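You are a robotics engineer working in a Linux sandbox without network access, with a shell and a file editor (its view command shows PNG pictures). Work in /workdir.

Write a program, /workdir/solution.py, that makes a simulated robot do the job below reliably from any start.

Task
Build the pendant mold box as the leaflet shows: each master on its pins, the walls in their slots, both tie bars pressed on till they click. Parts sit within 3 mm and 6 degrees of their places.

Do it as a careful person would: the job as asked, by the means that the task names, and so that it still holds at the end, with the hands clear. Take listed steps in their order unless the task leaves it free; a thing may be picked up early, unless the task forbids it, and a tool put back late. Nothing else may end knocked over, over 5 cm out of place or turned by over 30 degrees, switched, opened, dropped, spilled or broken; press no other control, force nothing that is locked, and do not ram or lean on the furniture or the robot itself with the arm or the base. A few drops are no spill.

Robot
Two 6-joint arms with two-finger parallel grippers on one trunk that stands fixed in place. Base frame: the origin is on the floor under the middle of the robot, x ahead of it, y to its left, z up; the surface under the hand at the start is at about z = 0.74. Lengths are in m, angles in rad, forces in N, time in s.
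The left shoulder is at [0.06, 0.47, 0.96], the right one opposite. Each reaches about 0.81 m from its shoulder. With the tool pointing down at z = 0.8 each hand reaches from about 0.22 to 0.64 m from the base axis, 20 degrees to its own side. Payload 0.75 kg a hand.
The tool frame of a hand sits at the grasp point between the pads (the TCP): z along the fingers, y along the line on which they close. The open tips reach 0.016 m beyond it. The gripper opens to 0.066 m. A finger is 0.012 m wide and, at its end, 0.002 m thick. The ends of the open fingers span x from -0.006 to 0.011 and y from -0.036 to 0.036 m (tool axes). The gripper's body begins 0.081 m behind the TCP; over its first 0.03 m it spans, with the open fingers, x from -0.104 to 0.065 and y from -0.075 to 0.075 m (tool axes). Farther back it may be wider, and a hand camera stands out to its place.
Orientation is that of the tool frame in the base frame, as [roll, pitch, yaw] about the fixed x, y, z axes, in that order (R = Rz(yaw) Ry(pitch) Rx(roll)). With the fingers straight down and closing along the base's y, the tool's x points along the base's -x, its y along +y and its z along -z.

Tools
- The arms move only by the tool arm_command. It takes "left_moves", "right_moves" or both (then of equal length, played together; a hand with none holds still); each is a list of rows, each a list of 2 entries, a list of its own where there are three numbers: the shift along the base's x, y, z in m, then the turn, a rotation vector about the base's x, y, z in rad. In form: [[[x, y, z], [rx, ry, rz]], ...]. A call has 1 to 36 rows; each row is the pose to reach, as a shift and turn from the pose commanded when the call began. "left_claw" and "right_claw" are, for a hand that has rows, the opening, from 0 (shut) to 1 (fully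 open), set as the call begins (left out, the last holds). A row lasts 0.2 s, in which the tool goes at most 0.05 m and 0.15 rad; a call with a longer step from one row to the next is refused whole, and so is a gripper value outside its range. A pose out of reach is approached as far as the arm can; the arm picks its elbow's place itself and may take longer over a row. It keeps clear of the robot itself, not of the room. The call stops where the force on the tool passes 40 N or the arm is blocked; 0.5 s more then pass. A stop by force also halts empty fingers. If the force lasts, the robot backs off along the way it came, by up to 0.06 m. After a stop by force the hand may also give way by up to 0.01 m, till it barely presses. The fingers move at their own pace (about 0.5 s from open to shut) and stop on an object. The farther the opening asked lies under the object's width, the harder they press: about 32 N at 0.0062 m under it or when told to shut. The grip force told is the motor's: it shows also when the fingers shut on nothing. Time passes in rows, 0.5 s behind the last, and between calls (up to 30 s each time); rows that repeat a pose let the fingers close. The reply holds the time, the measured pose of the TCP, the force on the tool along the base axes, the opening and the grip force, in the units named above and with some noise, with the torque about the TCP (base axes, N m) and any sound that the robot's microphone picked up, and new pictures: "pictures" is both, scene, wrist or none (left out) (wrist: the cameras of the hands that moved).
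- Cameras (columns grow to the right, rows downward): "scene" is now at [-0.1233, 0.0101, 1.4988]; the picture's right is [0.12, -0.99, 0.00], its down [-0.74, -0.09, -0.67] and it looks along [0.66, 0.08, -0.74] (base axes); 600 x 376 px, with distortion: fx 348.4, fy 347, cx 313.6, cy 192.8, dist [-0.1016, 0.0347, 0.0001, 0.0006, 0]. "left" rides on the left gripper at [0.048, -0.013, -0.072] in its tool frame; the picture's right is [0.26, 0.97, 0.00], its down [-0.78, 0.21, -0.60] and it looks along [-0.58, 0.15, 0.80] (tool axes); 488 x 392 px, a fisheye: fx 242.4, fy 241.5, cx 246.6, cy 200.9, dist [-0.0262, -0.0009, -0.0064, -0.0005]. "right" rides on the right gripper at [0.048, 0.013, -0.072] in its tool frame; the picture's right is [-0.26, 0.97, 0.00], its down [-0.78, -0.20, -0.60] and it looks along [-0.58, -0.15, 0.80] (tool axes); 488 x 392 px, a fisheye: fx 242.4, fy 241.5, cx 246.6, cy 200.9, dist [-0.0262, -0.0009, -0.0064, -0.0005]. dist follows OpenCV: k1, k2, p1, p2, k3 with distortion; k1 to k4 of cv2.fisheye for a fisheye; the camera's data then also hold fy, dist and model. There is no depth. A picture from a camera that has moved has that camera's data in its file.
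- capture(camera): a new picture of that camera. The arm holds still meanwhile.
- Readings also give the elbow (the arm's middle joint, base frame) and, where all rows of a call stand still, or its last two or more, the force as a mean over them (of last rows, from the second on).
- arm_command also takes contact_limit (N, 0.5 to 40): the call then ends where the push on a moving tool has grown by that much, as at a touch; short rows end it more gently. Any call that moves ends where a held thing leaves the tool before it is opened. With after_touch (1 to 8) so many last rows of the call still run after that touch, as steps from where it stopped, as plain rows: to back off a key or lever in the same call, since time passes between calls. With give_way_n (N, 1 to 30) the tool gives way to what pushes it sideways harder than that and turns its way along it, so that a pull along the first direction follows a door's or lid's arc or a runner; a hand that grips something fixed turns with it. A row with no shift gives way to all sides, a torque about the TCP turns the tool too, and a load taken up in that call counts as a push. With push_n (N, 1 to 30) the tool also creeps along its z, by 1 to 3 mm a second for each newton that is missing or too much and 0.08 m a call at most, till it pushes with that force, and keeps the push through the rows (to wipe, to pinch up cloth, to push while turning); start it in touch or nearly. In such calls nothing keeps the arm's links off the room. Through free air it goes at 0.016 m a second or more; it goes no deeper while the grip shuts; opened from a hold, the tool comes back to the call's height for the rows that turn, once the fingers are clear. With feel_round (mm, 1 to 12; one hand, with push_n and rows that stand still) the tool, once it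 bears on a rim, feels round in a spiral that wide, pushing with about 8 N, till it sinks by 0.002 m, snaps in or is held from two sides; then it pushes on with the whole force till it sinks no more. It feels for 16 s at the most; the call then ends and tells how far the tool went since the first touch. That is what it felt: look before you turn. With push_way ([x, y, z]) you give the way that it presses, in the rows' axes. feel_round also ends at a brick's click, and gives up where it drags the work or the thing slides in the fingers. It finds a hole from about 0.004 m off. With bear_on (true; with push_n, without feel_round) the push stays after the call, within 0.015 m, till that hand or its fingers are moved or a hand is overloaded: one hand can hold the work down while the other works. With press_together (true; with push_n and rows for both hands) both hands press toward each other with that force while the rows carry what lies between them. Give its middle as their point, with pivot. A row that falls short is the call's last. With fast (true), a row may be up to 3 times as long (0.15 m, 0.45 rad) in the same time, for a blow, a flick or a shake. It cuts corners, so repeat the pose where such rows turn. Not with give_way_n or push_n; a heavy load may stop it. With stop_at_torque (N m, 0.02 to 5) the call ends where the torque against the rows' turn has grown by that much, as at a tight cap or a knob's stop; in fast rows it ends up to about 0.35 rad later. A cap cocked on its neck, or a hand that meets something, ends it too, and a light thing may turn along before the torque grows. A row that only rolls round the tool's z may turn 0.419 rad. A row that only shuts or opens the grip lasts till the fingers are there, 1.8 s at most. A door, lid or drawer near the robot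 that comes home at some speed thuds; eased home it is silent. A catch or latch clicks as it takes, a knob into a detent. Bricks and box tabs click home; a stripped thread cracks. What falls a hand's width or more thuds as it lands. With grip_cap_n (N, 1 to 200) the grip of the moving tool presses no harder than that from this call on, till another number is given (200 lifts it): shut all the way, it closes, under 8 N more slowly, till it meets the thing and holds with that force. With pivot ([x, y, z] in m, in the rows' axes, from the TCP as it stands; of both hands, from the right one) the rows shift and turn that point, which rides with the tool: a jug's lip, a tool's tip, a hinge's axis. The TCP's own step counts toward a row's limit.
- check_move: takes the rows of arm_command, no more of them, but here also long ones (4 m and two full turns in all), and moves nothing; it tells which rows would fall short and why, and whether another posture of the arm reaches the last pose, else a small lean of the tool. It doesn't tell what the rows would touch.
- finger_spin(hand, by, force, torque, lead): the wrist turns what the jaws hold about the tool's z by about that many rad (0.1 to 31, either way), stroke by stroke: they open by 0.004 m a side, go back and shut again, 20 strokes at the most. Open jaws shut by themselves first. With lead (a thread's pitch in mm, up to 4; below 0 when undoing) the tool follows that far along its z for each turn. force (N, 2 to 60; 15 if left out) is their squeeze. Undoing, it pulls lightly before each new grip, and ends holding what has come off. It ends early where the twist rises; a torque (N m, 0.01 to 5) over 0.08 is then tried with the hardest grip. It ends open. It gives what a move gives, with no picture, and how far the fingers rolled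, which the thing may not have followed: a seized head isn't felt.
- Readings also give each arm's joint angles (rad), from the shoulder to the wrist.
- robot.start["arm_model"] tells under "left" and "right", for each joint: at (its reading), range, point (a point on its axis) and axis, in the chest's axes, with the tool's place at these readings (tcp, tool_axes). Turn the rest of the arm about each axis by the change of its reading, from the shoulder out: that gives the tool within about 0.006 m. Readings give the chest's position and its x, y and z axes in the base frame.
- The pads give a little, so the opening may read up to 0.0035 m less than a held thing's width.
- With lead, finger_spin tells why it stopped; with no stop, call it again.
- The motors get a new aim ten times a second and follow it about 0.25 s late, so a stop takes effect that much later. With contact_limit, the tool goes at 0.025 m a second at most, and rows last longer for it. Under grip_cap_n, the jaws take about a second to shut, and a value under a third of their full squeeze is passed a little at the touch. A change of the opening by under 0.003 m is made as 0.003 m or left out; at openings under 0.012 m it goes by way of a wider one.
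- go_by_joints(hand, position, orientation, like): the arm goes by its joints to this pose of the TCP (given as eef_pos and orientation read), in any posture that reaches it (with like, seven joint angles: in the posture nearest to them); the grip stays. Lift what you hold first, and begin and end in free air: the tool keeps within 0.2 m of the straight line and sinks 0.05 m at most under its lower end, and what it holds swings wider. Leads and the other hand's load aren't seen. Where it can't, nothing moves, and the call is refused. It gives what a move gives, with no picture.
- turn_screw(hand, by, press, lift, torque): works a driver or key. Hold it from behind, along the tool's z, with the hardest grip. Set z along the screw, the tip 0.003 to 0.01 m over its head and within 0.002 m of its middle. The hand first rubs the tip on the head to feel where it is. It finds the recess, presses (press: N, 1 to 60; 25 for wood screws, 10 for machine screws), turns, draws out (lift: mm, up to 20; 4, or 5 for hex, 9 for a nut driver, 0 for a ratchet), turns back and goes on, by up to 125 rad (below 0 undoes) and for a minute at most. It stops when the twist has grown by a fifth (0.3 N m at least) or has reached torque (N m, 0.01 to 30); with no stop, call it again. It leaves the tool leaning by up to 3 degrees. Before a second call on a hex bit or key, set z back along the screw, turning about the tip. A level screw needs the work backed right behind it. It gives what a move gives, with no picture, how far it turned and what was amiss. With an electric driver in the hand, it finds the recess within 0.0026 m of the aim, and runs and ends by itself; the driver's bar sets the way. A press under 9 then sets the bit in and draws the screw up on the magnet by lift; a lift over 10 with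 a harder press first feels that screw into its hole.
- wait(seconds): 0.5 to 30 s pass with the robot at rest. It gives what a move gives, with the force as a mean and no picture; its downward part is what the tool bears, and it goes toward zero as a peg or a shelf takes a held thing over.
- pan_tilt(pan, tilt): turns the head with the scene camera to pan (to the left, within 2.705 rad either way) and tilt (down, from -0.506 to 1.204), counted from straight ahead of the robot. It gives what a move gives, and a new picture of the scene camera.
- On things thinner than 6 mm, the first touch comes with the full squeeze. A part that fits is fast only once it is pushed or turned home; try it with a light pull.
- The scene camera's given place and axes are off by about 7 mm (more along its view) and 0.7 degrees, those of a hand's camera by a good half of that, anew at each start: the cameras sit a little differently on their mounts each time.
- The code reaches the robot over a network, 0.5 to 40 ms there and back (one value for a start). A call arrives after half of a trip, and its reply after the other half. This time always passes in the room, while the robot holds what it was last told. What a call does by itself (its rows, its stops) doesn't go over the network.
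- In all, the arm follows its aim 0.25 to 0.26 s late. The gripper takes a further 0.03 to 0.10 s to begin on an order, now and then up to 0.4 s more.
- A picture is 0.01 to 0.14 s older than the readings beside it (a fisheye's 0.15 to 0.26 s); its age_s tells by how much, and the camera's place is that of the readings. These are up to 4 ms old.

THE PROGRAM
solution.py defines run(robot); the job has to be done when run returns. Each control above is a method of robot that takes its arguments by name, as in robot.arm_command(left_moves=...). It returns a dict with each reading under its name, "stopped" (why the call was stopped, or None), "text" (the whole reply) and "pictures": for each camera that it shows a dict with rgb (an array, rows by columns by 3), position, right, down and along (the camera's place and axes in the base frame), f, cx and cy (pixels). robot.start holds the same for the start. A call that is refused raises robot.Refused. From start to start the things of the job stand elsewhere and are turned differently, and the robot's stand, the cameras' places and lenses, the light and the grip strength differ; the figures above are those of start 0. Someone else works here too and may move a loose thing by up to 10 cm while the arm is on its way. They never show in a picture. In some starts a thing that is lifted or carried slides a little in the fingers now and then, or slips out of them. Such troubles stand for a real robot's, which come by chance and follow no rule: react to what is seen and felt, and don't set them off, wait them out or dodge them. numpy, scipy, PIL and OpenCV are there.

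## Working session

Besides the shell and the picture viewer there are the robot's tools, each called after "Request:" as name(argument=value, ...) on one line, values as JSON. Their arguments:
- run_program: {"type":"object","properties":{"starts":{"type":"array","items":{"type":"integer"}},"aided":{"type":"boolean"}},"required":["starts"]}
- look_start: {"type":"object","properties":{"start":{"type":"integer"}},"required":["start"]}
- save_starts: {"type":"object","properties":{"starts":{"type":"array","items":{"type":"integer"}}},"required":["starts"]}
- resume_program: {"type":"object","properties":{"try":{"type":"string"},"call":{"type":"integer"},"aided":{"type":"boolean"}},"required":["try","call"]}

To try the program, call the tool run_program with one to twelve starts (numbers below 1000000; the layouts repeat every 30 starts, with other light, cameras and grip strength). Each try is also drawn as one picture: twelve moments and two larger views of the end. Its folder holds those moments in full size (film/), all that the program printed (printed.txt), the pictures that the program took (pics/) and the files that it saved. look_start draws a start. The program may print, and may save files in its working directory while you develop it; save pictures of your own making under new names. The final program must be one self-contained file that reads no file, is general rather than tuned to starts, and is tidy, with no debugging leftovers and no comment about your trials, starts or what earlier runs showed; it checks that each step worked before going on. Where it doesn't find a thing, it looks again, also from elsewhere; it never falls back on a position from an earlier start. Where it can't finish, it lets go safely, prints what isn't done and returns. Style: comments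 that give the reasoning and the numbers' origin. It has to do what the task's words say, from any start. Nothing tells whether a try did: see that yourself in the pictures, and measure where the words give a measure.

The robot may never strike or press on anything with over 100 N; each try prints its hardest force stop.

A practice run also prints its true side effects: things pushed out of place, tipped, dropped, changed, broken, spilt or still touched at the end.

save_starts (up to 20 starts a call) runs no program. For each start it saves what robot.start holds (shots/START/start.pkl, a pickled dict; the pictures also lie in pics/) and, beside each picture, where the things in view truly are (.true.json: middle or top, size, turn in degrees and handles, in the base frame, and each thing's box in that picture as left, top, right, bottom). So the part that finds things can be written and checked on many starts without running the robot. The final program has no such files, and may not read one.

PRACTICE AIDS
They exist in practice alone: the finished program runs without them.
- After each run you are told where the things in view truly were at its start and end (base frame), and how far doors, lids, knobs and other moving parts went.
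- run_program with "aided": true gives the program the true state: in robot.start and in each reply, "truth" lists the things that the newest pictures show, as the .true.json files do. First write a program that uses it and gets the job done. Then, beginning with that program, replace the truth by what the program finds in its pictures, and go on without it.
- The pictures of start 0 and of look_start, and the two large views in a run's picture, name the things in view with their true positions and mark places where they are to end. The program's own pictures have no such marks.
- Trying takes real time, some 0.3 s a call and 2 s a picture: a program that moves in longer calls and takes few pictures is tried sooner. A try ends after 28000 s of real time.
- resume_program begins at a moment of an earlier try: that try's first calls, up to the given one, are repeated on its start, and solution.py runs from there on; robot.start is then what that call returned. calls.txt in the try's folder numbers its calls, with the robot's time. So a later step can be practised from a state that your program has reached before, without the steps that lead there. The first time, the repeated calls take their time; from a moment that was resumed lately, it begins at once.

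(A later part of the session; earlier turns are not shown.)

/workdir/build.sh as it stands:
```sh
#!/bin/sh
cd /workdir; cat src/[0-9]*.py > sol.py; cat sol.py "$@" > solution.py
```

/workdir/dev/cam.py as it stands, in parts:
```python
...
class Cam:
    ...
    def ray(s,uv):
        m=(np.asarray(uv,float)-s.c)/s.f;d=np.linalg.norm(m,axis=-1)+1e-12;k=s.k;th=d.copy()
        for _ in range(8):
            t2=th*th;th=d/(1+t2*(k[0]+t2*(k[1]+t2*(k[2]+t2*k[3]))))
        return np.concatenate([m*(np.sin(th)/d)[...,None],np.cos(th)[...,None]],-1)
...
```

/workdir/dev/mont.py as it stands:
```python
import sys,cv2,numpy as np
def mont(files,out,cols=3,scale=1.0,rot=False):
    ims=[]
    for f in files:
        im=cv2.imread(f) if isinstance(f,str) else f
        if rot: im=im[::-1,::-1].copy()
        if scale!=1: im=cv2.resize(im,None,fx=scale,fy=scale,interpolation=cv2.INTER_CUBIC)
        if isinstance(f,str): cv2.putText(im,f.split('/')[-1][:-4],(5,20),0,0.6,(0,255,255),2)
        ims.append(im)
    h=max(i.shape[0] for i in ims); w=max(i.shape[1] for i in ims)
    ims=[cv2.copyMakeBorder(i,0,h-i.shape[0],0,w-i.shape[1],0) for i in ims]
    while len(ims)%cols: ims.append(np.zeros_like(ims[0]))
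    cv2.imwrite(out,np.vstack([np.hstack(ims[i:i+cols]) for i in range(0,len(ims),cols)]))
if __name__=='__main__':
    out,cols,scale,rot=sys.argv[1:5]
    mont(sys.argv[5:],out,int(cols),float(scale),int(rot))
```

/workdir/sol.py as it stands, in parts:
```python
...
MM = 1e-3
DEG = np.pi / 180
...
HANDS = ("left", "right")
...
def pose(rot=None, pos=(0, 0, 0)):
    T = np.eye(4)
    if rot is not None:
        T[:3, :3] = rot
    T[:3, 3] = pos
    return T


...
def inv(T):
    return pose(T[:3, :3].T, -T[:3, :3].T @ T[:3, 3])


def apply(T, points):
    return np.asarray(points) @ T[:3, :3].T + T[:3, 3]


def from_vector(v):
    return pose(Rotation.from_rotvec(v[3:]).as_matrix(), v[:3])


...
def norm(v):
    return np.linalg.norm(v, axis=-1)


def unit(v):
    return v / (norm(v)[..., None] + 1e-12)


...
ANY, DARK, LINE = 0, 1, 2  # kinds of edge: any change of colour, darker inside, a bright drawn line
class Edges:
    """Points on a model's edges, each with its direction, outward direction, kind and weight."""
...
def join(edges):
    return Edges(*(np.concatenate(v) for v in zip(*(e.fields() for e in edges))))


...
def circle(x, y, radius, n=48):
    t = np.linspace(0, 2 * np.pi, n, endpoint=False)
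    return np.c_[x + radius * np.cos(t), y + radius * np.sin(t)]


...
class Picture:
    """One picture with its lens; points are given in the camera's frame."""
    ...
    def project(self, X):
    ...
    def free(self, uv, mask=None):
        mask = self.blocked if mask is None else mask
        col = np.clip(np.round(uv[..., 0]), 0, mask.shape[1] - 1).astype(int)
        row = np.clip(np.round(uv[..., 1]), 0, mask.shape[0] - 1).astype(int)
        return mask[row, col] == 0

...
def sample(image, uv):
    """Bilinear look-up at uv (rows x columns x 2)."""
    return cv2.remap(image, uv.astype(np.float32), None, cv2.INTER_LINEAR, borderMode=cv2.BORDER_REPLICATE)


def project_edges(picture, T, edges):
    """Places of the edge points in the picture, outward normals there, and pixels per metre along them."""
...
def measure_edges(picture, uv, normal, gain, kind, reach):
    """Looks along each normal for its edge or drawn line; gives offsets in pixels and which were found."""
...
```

View /workdir/v/m2.png

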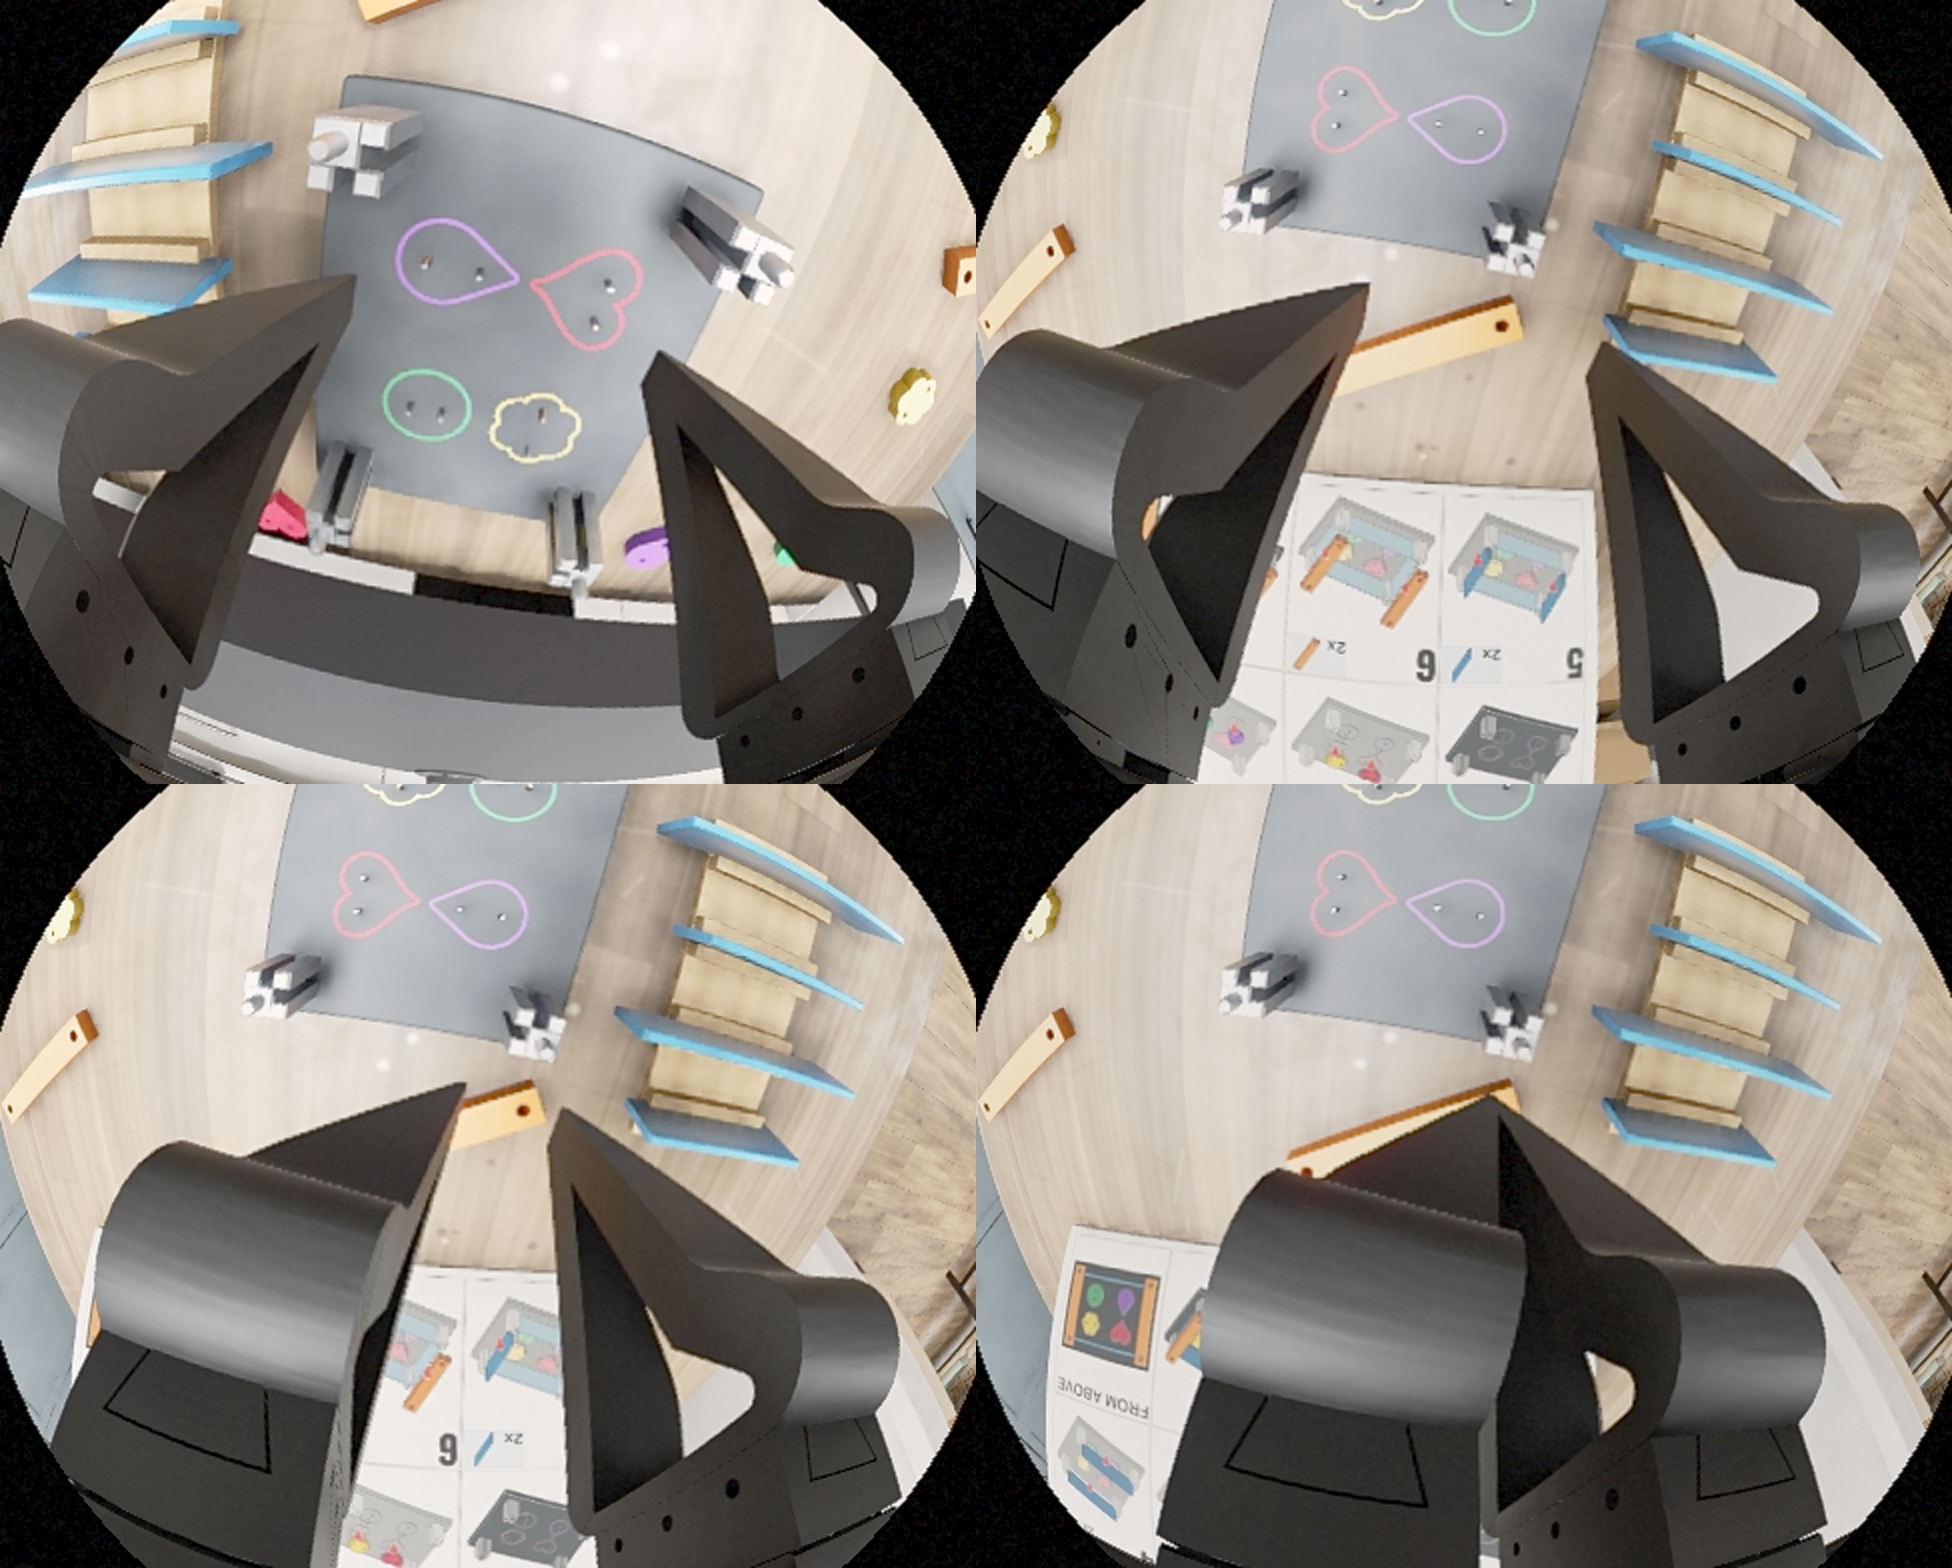

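```bash
cd /workdir && ./build.sh && cat > dev/fing0.py <<'E'
import sys,pickle,numpy as np
sys.path.insert(0,'.');sys.path.insert(0,'dev')
from sol import *
from cam import Cam
L=pickle.load(open('runs/005_start16/log.pkl','rb'))
C=Cam(L[186]['pictures']['left'])
along=np.array([-0.5763,0.153,0.8028]);right=np.array([0.2568,0.9664,0]);R=np.c_[right,np.cross(along,right),along]
p=np.array([.048,-.013,-.0723])
def tri(obs):
    A=np.zeros((3,3));b=np.zeros(3)
    for (u,v),side,gap in obs:
        d=R@C.ray([(u-.5)/2,(v-.5)/2]); o=p-[0,side*gap/2,0]
        if side<0: d=d*[1,-1,1]; o=o*[1,-1,1]
        M=np.eye(3)-np.outer(d,d);A+=M;b+=M@o
    return np.round(np.linalg.solve(A,b)*1000,1)
print('tip top',tri([((354,275),-1,.0661),((661,351),1,.0661),((392,283),-1,.0499),((629,342),1,.0499),((466,298),-1,.02),((564,324),1,.02)]))
print('tip bot',tri([((352,318),-1,.0661),((642,385),1,.0661),((390,327),-1,.0499),((611,378),1,.0499),((549,364),1,.02)]))
print('root',tri([((208,680),-1,.0661),((683,720),1,.0661),((252,698),-1,.0499),((646,722),1,.0499),((566,730),1,.02)]))
print('outer',tri([((103,346),-1,.0661),((905,507),1,.0661),((140,350),-1,.0499),((870,500),1,.0499),((790,490),1,.02),((245,372),-1,.02)]))
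print('bump outer top',tri([((15,320),-1,.0661),((925,508),1,.0661),((66,330),-1,.0499),((900,503),1,.0499),((180,357),-1,.02),((840,493),1,.02),((305,385),-1,0),((795,487),1,0)]))
print('bump inner top',tri([((215,378),-1,.0499),((405,422),-1,.02),((545,450),-1,0),((160,370),-1,.0661)]))
print('bump outer bottom',tri([((925,618),1,.0661),((910,617),1,.0499),((868,632),1,.02),((800,628),1,0),((228,590),-1,0),((100,560),-1,.02)]))
print('window top',tri([((322,342),-1,.0661),((679,426),1,.0661),((362,356),-1,.0499),((645,413),1,.0499),((573,400),1,.02)]))
print('window bot',tri([((192,663),-1,.0661),((718,718),1,.0661),((243,680),-1,.0499),((678,722),1,.0499),((596,728),1,.02)]))
E
python3 dev/fing0.py
```

```text
tip top [12.2 -2.   6.6]
tip bot [ 5.5 -3.9  2.7]
root [-17.6   3.1 -55.5]
outer [ 25.3  13.7 -44.3]
bump outer top [ 26.4  21.8 -45.2]
bump inner top [ 24.6   3.2 -44.6]
bump outer bottom [ 19.   23.5 -58.7]
window top [  8.9  -2.4 -12.6]
window bot [ -8.1   2.6 -57.4]
```

```bash
cd /workdir && cat > dev/fing0.py <<'E'
import sys,pickle,numpy as np
sys.path.insert(0,'.');sys.path.insert(0,'dev')
from sol import *
from scipy.optimize import least_squares
L=pickle.load(open('runs/005_start16/log.pkl','rb'))
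C=Picture(L[186]['pictures']['left'])
along=np.array([-0.5763,0.153,0.8028]);right=np.array([0.2568,0.9664,0]);R=np.c_[right,np.cross(along,right),along]
M=pose(R,[.048,-.013,-.0723])
O={'tip top':([((354,275),-1,.0661),((661,351),1,.0661),((392,283),-1,.0499),((629,342),1,.0499),((466,298),-1,.02),((564,324),1,.02)],1),
'tip bot':([((352,318),-1,.0661),((642,385),1,.0661),((390,327),-1,.0499),((611,378),1,.0499),((549,364),1,.02)],1),
'root':([((208,680),-1,.0661),((683,720),1,.0661),((252,698),-1,.0499),((646,722),1,.0499),((566,730),1,.02)],1),
'outer':([((103,346),-1,.0661),((140,350),-1,.0499),((245,372),-1,.02)],0),
'bump outer top':([((15,320),-1,.0661),((925,508),1,.0661),((66,330),-1,.0499),((900,503),1,.0499),((180,357),-1,.02),((840,493),1,.02),((305,385),-1,0),((795,487),1,0)],0),
'bump inner top':([((215,378),-1,.0499),((405,422),-1,.02),((545,450),-1,0),((160,370),-1,.0661)],1),
'bump outer bottom':([((925,618),1,.0661),((910,617),1,.0499),((868,632),1,.02),((800,628),1,0),((228,590),-1,0),((100,560),-1,.02)],0),
'window top':([((322,342),-1,.0661),((679,426),1,.0661),((362,356),-1,.0499),((645,413),1,.0499),((573,400),1,.02)],1),
'window bot':([((192,663),-1,.0661),((718,718),1,.0661),((243,680),-1,.0499),((678,722),1,.0499),((596,728),1,.02)],1)}
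P0=np.array([[12.2,0,6.6],[5.5,0,2.7],[-17.6,0,-55],[25,13,-44],[26,22,-45],[24,0,-44],[19,23,-58],[9,0,-12],[-8,0,-57]])
def res(x):
    T=inv(from_vector(x[:6]*[MM,MM,MM,DEG,DEG,DEG])@M);P=x[7:].reshape(-1,3);r=[]
    for (k,(obs,pl)),p in zip(O.items(),P):
        for (u,v),s,g in obs:
            r+=list(C.project(apply(T,np.array([p[0],s*(p[1]+g*500),p[2]])*MM))-[(u-.5)/2,(v-.5)/2])
        if pl: r.append((p[1]-x[6])*3)
    r+=list(x[:3]/30)+list(x[3:6]/1.)
    return np.array(r)
s=least_squares(res,np.r_[np.zeros(7),P0.ravel()],loss='soft_l1')
print(s.x[:7].round(2),np.abs(s.fun).mean())
for k,p in zip(O,s.x[7:].reshape(-1,3)): print(k,p.round(1))
print(s.fun.round(1))
E
python3 dev/fing0.py
```

```text
[-0.01 -1.87  0.02  0.13 -0.   -0.12  3.29] 1.827034444896999
tip top [ 8.3  0.3 15.3]
tip bot [-3.2  1.3 17.9]
root [-23.1   5.2 -53.9]
outer [ 14.3  25.5 -30.2]
bump outer top [ 25.   24.1 -43.3]
bump inner top [ 25.7   5.1 -45.9]
bump outer bottom [ 16.8  25.7 -57.6]
window top [ 2.2  1.9 -2.5]
window bot [-13.9   5.1 -55.8]
[ -1.1  -0.1   0.1  -0.2  -0.6  -0.1  -0.1  -0.4  -0.8   0.5  -0.3  -0.3
  -8.9  -3.7  -0.2  -0.5   0.5  -4.7  -0.9  -0.4   0.1  -0.1  -0.4  -6.1
   0.8  -3.6   1.5   1.8   4.   -4.4   0.4   2.9  -1.2   0.8   5.8  -0.6
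  -3.    2.5   0.2  -0.5   0.8   7.6   0.1  -0.   -0.3   4.3   0.6   1.6
   0.4   6.3   1.2   4.4   0.7  -2.   -0.5   1.3  -1.    1.9   0.9   2.1
   0.3  -0.8   0.  -11.1  -5.    5.5   2.7  -1.5  -0.3   1.9  -5.6   0.5
   3.1   6.8  -0.3   0.    8.7  -5.5  -4.    0.5  -0.   -1.   -2.   -1.9
  -0.5   1.5  -0.5  -0.3  -4.2  -0.7  -0.2   0.6  -0.8   1.9   0.9   0.3
  -0.1  -3.4   0.1   5.6  -0.   -0.1   0.    0.1  -0.   -0.1]
```

```bash
cd /workdir && sed -i 's/if pl: r.append((p\[1\]-x\[6\])\*3)/r.append(x[6])/' dev/fing0.py && python3 dev/fing0.py
```

```text
[-0.   -1.9  -0.01 -0.47 -0.   -0.53  0.  ] 1.3017727573467444
tip top [ 8.8 -0.  14. ]
tip bot [ 0.7 -1.5 11.3]
root [-26.5   6.9 -53.1]
outer [ 13.7  26.1 -29.5]
bump outer top [ 25.   24.7 -43.3]
bump inner top [ 25.6   5.9 -45.8]
bump outer bottom [ 16.5  26.5 -57.5]
window top [ 3.6  0.8 -4.7]
window bot [-16.4   6.7 -55.2]
[ -1.1  -0.2   0.1  -0.   -0.2  -0.1  -0.1  -0.2   0.2   0.7  -0.6  -0.3
   0.   -0.8   0.1   0.6   0.7  -0.1  -0.2  -0.3  -0.   -2.3  -1.1   0.
  -0.2  -2.7  -0.1   1.4   1.9  -3.9  -0.1   2.5   0.5   0.6   0.   -0.6
  -3.    2.5   0.3  -0.4   0.8   0.    5.9  -0.1  -0.4  -0.5   2.8   0.5
   1.7   0.3   5.6   1.3   5.7   0.8  -2.   -0.3   3.8  -0.6   0.    1.
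   0.9   1.5   0.3  -1.6  -0.1 -12.3  -5.    0.    1.9  -2.5  -0.6   0.9
  -4.8  -0.6   5.2   5.7  -0.6   1.1   8.2  -4.1   0.   -2.6   0.8   0.5
  -0.7   0.3  -1.3  -0.3   1.6  -1.2  -0.4   0.   -1.7   0.6  -0.3  -1.5
  -0.1   1.3   0.4  -0.8  -1.   -0.3   0.   -0.   -0.1  -0.   -0.5  -0.
  -0.5]
```

```bash
cd /workdir && cat > dev/fing1.py <<'E'
import sys,pickle,numpy as np,cv2
sys.path.insert(0,'.');sys.path.insert(0,'dev')
from sol import *
from scipy.optimize import least_squares
from mont import mont
def mount(h):
    s=1 if h=='left' else -1
    along=unit(np.array([-0.5763,s*0.153,0.8028]));right=unit(np.array([s*0.2568,0.9664,0]));right=unit(right-along*(right@along))
    return pose(np.c_[right,np.cross(along,right),along],[.048,-s*.013,-.0723])
views=[]
for s in range(30):
    d=pickle.load(open(f'shots/{s}/start.pkl','rb'))
    for h in HANDS: views.append((len(views),h,Picture(d['pictures'][h]),d[h+'_finger_gap']))
L=pickle.load(open('runs/005_start16/log.pkl','rb'))
for i in [161,165,170,186,189,190,191,192,193]: views.append((32,'left',Picture(L[i]['pictures']['left']),L[i]['left_finger_gap']))
names='xa xb zt x2 y2 x2r y2r x3 y3 x3r y3r xc zc r yb yt'.split()
g=np.array([8.8,-3,14.5, -3,0,-26,7, 8.8,2,13.7,26, 17,-49,10,25,0])
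def model(g,gap,h):
    xa,xb,zt,x2,y2,x2r,y2r,x3,y3,x3r,y3r,xc,zc,r,yb,yt=g*MM
    out=[]
    def seg(a,b,o,t0,t1,n):
        a,b=np.array(a),np.array(b);t=np.linspace(t0,t1,n)[:,None]
        return Edges(a+t*(b-a),unit(b-a),np.array(o,float),DARK)
    for s in (-1,1):
        near=(s<0)==(h=='left')
        E=[]
        if gap>0.03 or (not near and gap>0.015):
            E.append(seg((xa,yt,zt),(xb,yt,zt),(0,-1,0),.25,.75,6))
            E.append(seg((x2,y2,.016),(x2r,y2r,-.053),(0,-1,0),.1,.85,30))
        E.append(seg((x3,y3,.016),(x3r,y3r,-.03),(1,0,0),.1,.9 if near else .95,25))
        d=np.array([.048-xc,-.0723-zc]);a=np.arctan2(d[1],d[0])+np.arccos(r/norm(d))
        if near: E.append(seg((xc+r*np.cos(a),yb-.006,zc+r*np.sin(a)),(xc+r*np.cos(a),yb-.002,zc+r*np.sin(a)),(np.cos(a),0,np.sin(a)),0,1,5))
        if not near or gap<0.035:
            t=np.linspace(a-.5,a-2.2,14)
            E.append(Edges(np.c_[xc+r*np.cos(t),yb+0*t,zc+r*np.sin(t)],np.c_[-np.sin(t),0*t,np.cos(t)],np.array([0,1.,0]),DARK))
        e=join(E);m=np.array([1,s,1])
        out.append(Edges((e.point+[0,gap/2,0])*m,e.along*m,e.out*m,DARK))
    return join(out)
cams=np.zeros((60,6))
sig=np.r_[[3.5*MM]*3,[.5*DEG]*3]
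def Tof(c,h): return inv(mount(h)@from_vector(c))
for it,reach in enumerate([16,12,8,5,3,2,2]):
    obs=[]
    for k,h,P,gap in views:
        e=model(g,gap,h);uv,n,gain=project_edges(P,Tof(cams[k],h),e)
        off,f=measure_edges(P,uv,n,gain,e.kind,reach)
        t=uv+n*off[:,None]
        f&=P.free(uv)&(sample(P.smooth,(t-2.5*n)[None])[0].max(1)<95)
        obs.append((t,n,f))
    for gn in range(3):
        N=len(g)+360;H=np.zeros((N,N));b=np.zeros(N);E=[]
        for (k,h,P,gap),(t,n,f) in zip(views,obs):
            def r(g,c): return ((P.project(apply(Tof(c,h),model(g,gap,h).point))-t)*n).sum(1)
            r0=r(g,cams[k]);J=[(r(g+1e-3*v,cams[k])-r0)/1e-3 for v in np.eye(len(g))]+[(r(g,cams[k]+1e-6*v)-r0)/1e-6 for v in np.eye(6)]
            J=np.array(J).T;w=f/(1+(r0/max(.4,reach/5))**2)/.6**2
            ix=np.r_[np.arange(len(g)),len(g)+6*k+np.arange(6)]
            H[np.ix_(ix,ix)]+=J.T@(J*w[:,None]);b[ix]-=J.T@(w*r0);E+=list(r0[f])
        pr=np.r_[np.full(len(g),1/3.**2),np.tile(sig**-2,60)];b[len(g):]-=(cams/sig**2).ravel()
        dx=np.linalg.solve(H+np.diag(pr),b);g=g+dx[:len(g)];cams+=dx[len(g):].reshape(-1,6)
    print(reach,len(E),np.median(np.abs(E)).round(3),dict(zip(names,g.round(2))),flush=True)
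print('cam std',(cams.std(0)/np.r_[[MM]*3,[DEG]*3]).round(2),'mean L',(cams[::2].mean(0)/np.r_[[MM]*3,[DEG]*3]).round(2),'R',(cams[1::2].mean(0)/np.r_[[MM]*3,[DEG]*3]).round(2))
print((cams/np.r_[[MM]*3,[DEG]*3]).round(1)[:14])
ims=[]
for k,h,P,gap in [views[i] for i in (0,1,63,65,66,68)]:
    im=cv2.resize((255*(P.rgb[...,::-1]/255)**.6).astype(np.uint8),None,fx=2,fy=2,interpolation=cv2.INTER_CUBIC)
    for u in P.project(apply(Tof(cams[k],h),model(g,gap,h).point)): cv2.circle(im,tuple(np.round((u*2+.5)*8).astype(int)),10,(0,0,255),-1,cv2.LINE_AA,3)
    ims.append(im[200:])
mont(ims,'v/m2.png',2,1)
pickle.dump((g,cams),open('dev/fing.pkl','wb'))
E
time python3 dev/fing1.py
```

```text
16 8558 0.343 {'xa': np.float64(-13.21), 'xb': np.float64(-10.89), 'zt': np.float64(15.52), 'x2': np.float64(-0.86), 'y2': np.float64(-0.32), 'x2r': np.float64(-24.77), 'y2r': np.float64(6.22), 'x3': np.float64(8.47), 'y3': np.float64(1.91), 'x3r': np.float64(17.59), 'y3r': np.float64(22.2), 'xc': np.float64(17.57), 'zc': np.float64(-50.52), 'r': np.float64(10.17), 'yb': np.float64(25.59), 'yt': np.float64(-0.08)}
12 8376 0.182 {'xa': np.float64(-22.83), 'xb': np.float64(-31.99), 'zt': np.float64(25.52), 'x2': np.float64(-3.18), 'y2': np.float64(0.1), 'x2r': np.float64(-27.09), 'y2r': np.float64(6.52), 'x3': np.float64(7.62), 'y3': np.float64(2.31), 'x3r': np.float64(16.98), 'y3r': np.float64(21.3), 'xc': np.float64(16.12), 'zc': np.float64(-49.03), 'r': np.float64(10.31), 'yb': np.float64(25.58), 'yt': np.float64(5.79)}
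8 8289 0.153 {'xa': np.float64(-27.98), 'xb': np.float64(-32.81), 'zt': np.float64(31.22), 'x2': np.float64(-2.18), 'y2': np.float64(-0.21), 'x2r': np.float64(-26.94), 'y2r': np.float64(6.63), 'x3': np.float64(7.48), 'y3': np.float64(1.74), 'x3r': np.float64(16.82), 'y3r': np.float64(21.07), 'xc': np.float64(15.9), 'zc': np.float64(-49.94), 'r': np.float64(10.46), 'yb': np.float64(26.02), 'yt': np.float64(9.76)}
5 8285 0.145 {'xa': np.float64(-29.46), 'xb': np.float64(-33.17), 'zt': np.float64(30.43), 'x2': np.float64(-2.6), 'y2': np.float64(-0.07), 'x2r': np.float64(-27.36), 'y2r': np.float64(6.77), 'x3': np.float64(7.32), 'y3': np.float64(2.06), 'x3r': np.float64(16.61), 'y3r': np.float64(21.65), 'xc': np.float64(15.89), 'zc': np.float64(-49.53), 'r': np.float64(10.29), 'yb': np.float64(26.2), 'yt': np.float64(9.3)}
3 8112 0.119 {'xa': np.float64(-29.13), 'xb': np.float64(-32.96), 'zt': np.float64(30.07), 'x2': np.float64(-2.63), 'y2': np.float64(-0.05), 'x2r': np.float64(-27.41), 'y2r': np.float64(6.81), 'x3': np.float64(7.21), 'y3': np.float64(2.16), 'x3r': np.float64(16.51), 'y3r': np.float64(21.84), 'xc': np.float64(15.91), 'zc': np.float64(-49.53), 'r': np.float64(10.21), 'yb': np.float64(26.36), 'yt': np.float64(9.43)}
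2 7940 0.108 {'xa': np.float64(-28.79), 'xb': np.float64(-32.59), 'zt': np.float64(29.09), 'x2': np.float64(-2.68), 'y2': np.float64(-0.05), 'x2r': np.float64(-27.55), 'y2r': np.float64(6.84), 'x3': np.float64(7.03), 'y3': np.float64(2.25), 'x3r': np.float64(16.35), 'y3r': np.float64(21.86), 'xc': np.float64(15.83), 'zc': np.float64(-49.61), 'r': np.float64(10.15), 'yb': np.float64(26.47), 'yt': np.float64(9.17)}
2 7938 0.107 {'xa': np.float64(-28.41), 'xb': np.float64(-32.14), 'zt': np.float64(28.7), 'x2': np.float64(-2.61), 'y2': np.float64(-0.1), 'x2r': np.float64(-27.64), 'y2r': np.float64(6.87), 'x3': np.float64(6.99), 'y3': np.float64(2.22), 'x3r': np.float64(16.28), 'y3r': np.float64(21.91), 'xc': np.float64(15.81), 'zc': np.float64(-49.62), 'r': np.float64(10.11), 'yb': np.float64(26.48), 'yt': np.float64(9.08)}
cam std [2.15 2.26 4.68 0.41 0.57 0.7 ] mean L [-0.9  -0.13  0.56 -0.01  0.33  0.02] R [-0.37  0.17 -0.73 -0.02  0.24 -0.03]
[[-0.3 -1.6 -2.6  0.2  0.5  0.3]
 [-1.9 -1.1 -9.4 -0.3  0.4  0.1]
 [-0.5 -1.7 15.4  0.1 -0.4  0.2]
 [-3.4  4.2 -0.1 -0.   0.3  0.1]
 [-0.9  0.1  4.2 -0.5 -0.1 -0.1]
 [-3.7 -1.1 -6.8 -0.3 -0.1  0. ]
 [-0.   2.7  3.2  0.  -0.1  0.6]
 [ 3.2 -1.   3.3 -0.1 -0.1 -0. ]
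 [-2.  -2.5  3.2  0.   0.4  0.4]
 [-3.   0.6  0.9  0.1  0.2 -0.2]
 [-1.1 -3.7  3.5  0.1  1.9 -0.7]
 [ 0.2  0.7 -3.9  0.3  0.3 -0.4]
 [-0.2  5.5  3.  -0.2 -0.1 -0.2]
 [-2.3 -2.4  2.3 -0.1 -0.2 -0.2]]
real	0m15.162s
user	0m14.951s
sys	0m0.367s
```

View /workdir/v/m2.png

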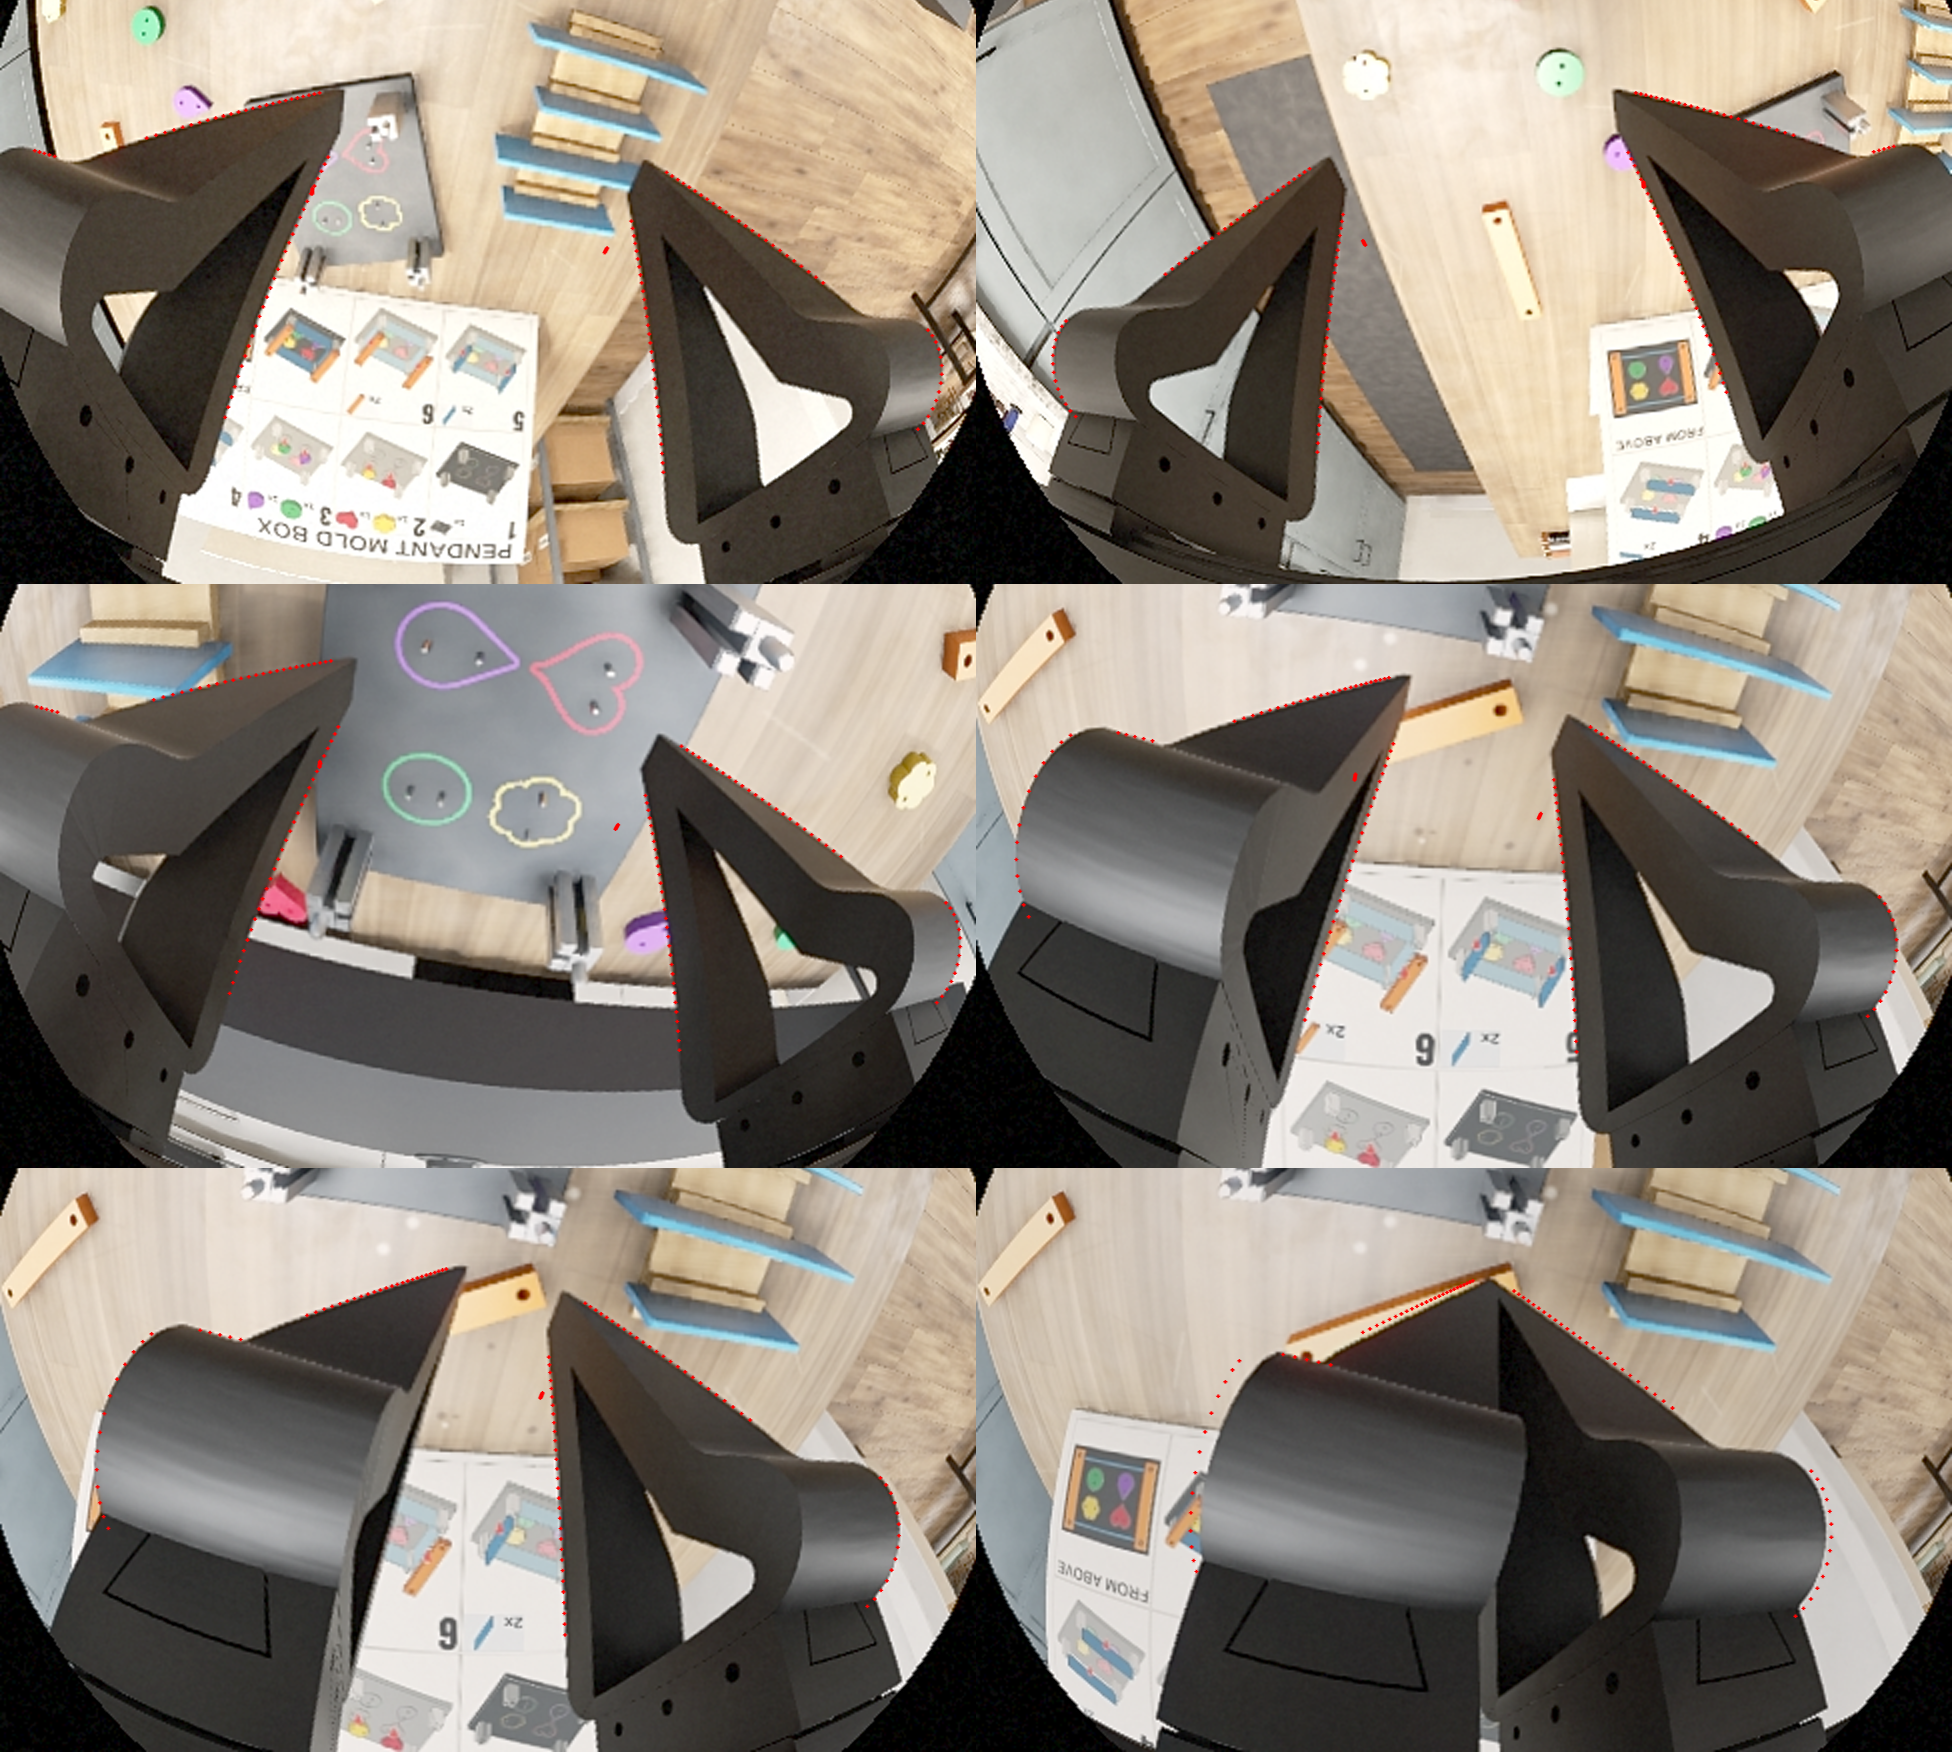

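```bash
cd /workdir && python3 - <<'E'
s=open('dev/fing1.py').read()
s=s.replace("g=np.array([8.8,-3,14.5, -3,0,-26,7, 8.8,2,13.7,26, 17,-49,10,25,0])","g=np.array([7,-2.6,16, -2.6,0,-27.6,6.9, 7,2.2,16.3,21.9, 15.8,-49.6,10.1,26.5,0])")
s=s.replace("seg((xa,yt,zt),(xb,yt,zt),(0,-1,0),.25,.75,6)","seg((x3,yt,zt),(x2,yt,zt),(0,-1,0),.25,.75,6)")
s=s.replace("192,193]","192]").replace("65,66,68)","65,66,67)").replace("[16,12,8,5,3,2,2]","[16,12,8,5,3,2,2,1.5,1.5]").replace("dict(zip(names,g.round(2)))","dict(zip(names,g.round(2).tolist()))").replace("np.full(len(g),1/3.**2)","np.full(len(g),1/(.1 if it<3 else 1.)**2*(30 if it<2 else 1))")
s=s.replace("sig=np.r_[[3.5*MM]*3,[.5*DEG]*3]","sig=np.r_[2.2*MM,2.2*MM,4.5*MM,[.4*DEG]*3]")
s=s.replace("ims=[]\n","""for (k,h,P,gap),(t,n,f) in zip(views,obs):
    r=((P.project(apply(Tof(cams[k],h),model(g,gap,h).point))-t)*n).sum(1)
    print(k,round(np.mean(f&(abs(r)<.5)),2),end='; ')
ims=[]
""")
open('dev/fing1.py','w').write(s)
E
python3 dev/fing1.py | tail -22
```

```text
5 8545 0.114 {'xa': 7.0, 'xb': -2.6, 'zt': 16.3, 'x2': -2.98, 'y2': -0.01, 'x2r': -27.86, 'y2r': 6.89, 'x3': 6.88, 'y3': 2.42, 'x3r': 16.17, 'y3r': 22.04, 'xc': 15.44, 'zc': -49.57, 'r': 10.39, 'yb': 26.4, 'yt': -0.03}
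3 8436 0.105 {'xa': 7.0, 'xb': -2.6, 'zt': 16.16, 'x2': -2.89, 'y2': -0.02, 'x2r': -27.86, 'y2r': 6.9, 'x3': 6.92, 'y3': 2.26, 'x3r': 16.17, 'y3r': 21.98, 'xc': 15.52, 'zc': -49.57, 'r': 10.27, 'yb': 26.47, 'yt': -0.04}
2 8402 0.101 {'xa': 7.0, 'xb': -2.6, 'zt': 16.19, 'x2': -2.87, 'y2': -0.02, 'x2r': -27.81, 'y2r': 6.89, 'x3': 6.97, 'y3': 2.25, 'x3r': 16.23, 'y3r': 21.95, 'xc': 15.64, 'zc': -49.47, 'r': 10.16, 'yb': 26.51, 'yt': -0.04}
2 8443 0.1 {'xa': 7.0, 'xb': -2.6, 'zt': 16.15, 'x2': -2.83, 'y2': -0.03, 'x2r': -27.76, 'y2r': 6.88, 'x3': 6.99, 'y3': 2.23, 'x3r': 16.25, 'y3r': 21.95, 'xc': 15.7, 'zc': -49.49, 'r': 10.13, 'yb': 26.5, 'yt': -0.04}
1.5 8381 0.099 {'xa': 7.0, 'xb': -2.6, 'zt': 16.13, 'x2': -2.81, 'y2': -0.03, 'x2r': -27.74, 'y2r': 6.88, 'x3': 7.0, 'y3': 2.23, 'x3r': 16.27, 'y3r': 21.94, 'xc': 15.72, 'zc': -49.48, 'r': 10.12, 'yb': 26.53, 'yt': -0.04}
1.5 8380 0.098 {'xa': 7.0, 'xb': -2.6, 'zt': 16.12, 'x2': -2.79, 'y2': -0.03, 'x2r': -27.74, 'y2r': 6.88, 'x3': 7.0, 'y3': 2.23, 'x3r': 16.27, 'y3r': 21.95, 'xc': 15.74, 'zc': -49.47, 'r': 10.1, 'yb': 26.53, 'yt': -0.04}
cam std [2.06 2.1  4.62 0.28 0.34 0.39] mean L [-0.7   0.05  0.19  0.01  0.27  0.05] R [-0.34 -0.06 -0.44 -0.05  0.23 -0.11]
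[[-0.1 -1.6 -2.5  0.2  0.4  0.3]
 [-1.9 -1.1 -9.3 -0.3  0.4  0.1]
 [-1.5 -0.1 14.1  0.   0.1 -0.1]
 [-3.3  4.1  0.  -0.   0.3  0.1]
 [-0.9  0.2  4.2 -0.4 -0.1 -0. ]
 [-3.8 -1.1 -6.7 -0.2 -0.   0. ]
 [-0.1  2.6  3.3  0.1 -0.   0.6]
 [ 3.2 -1.   3.4 -0.1 -0.1 -0. ]
 [-1.9 -2.4  3.2  0.   0.3  0.4]
 [-2.9  0.5  1.1  0.1  0.2 -0.2]
 [-0.5 -3.5  3.4  0.2  1.5 -0.8]
 [ 0.1  0.6 -3.8  0.3  0.3 -0.4]
 [-0.2  5.1  3.2 -0.3 -0.2 -0.1]
 [-2.2 -2.4  2.4 -0.1 -0.2 -0.2]]
0 0.89; 1 0.91; 2 0.45; 3 0.87; 4 0.84; 5 0.94; 6 0.82; 7 0.84; 8 0.85; 9 0.87; 10 0.73; 11 0.92; 12 0.87; 13 0.8; 14 0.87; 15 0.85; 16 0.89; 17 0.89; 18 0.87; 19 0.87; 20 0.91; 21 0.33; 22 0.9; 23 0.83; 24 0.88; 25 0.73; 26 0.92; 27 0.85; 28 0.87; 29 0.39; 30 0.79; 31 0.89; 32 0.91; 33 0.88; 34 0.84; 35 0.87; 36 0.88; 37 0.88; 38 0.88; 39 0.89; 40 0.87; 41 0.6; 42 0.86; 43 0.87; 44 0.67; 45 0.79; 46 0.86; 47 0.88; 48 0.89; 49 0.84; 50 0.89; 51 0.9; 52 0.88; 53 0.92; 54 0.9; 55 0.86; 56 0.89; 57 0.9; 58 0.89; 59 0.89; 32 0.9; 32 0.83; 32 0.85; 32 0.83; 32 0.89; 32 0.9; 32 0.88; 32 0.7; 
```

```bash
cd /workdir
python3 -c "
import pickle,sys,numpy as np,cv2
sys.path.insert(0,'dev')
from mont import mont
L=pickle.load(open('runs/007_start16/log.pkl','rb'))
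M=pickle.load(open('runs/005_start16/log.pkl','rb'))
ims=[L[i]['pictures']['left']['rgb'][:260,:,::-1].copy() for i in (94,95,96,2)]+[M[i]['pictures']['left']['rgb'][:260,:,::-1].copy() for i in (162,168)]
mont(ims,'v/m2.png',2,2.0)
"
```

```text
(no output)
```

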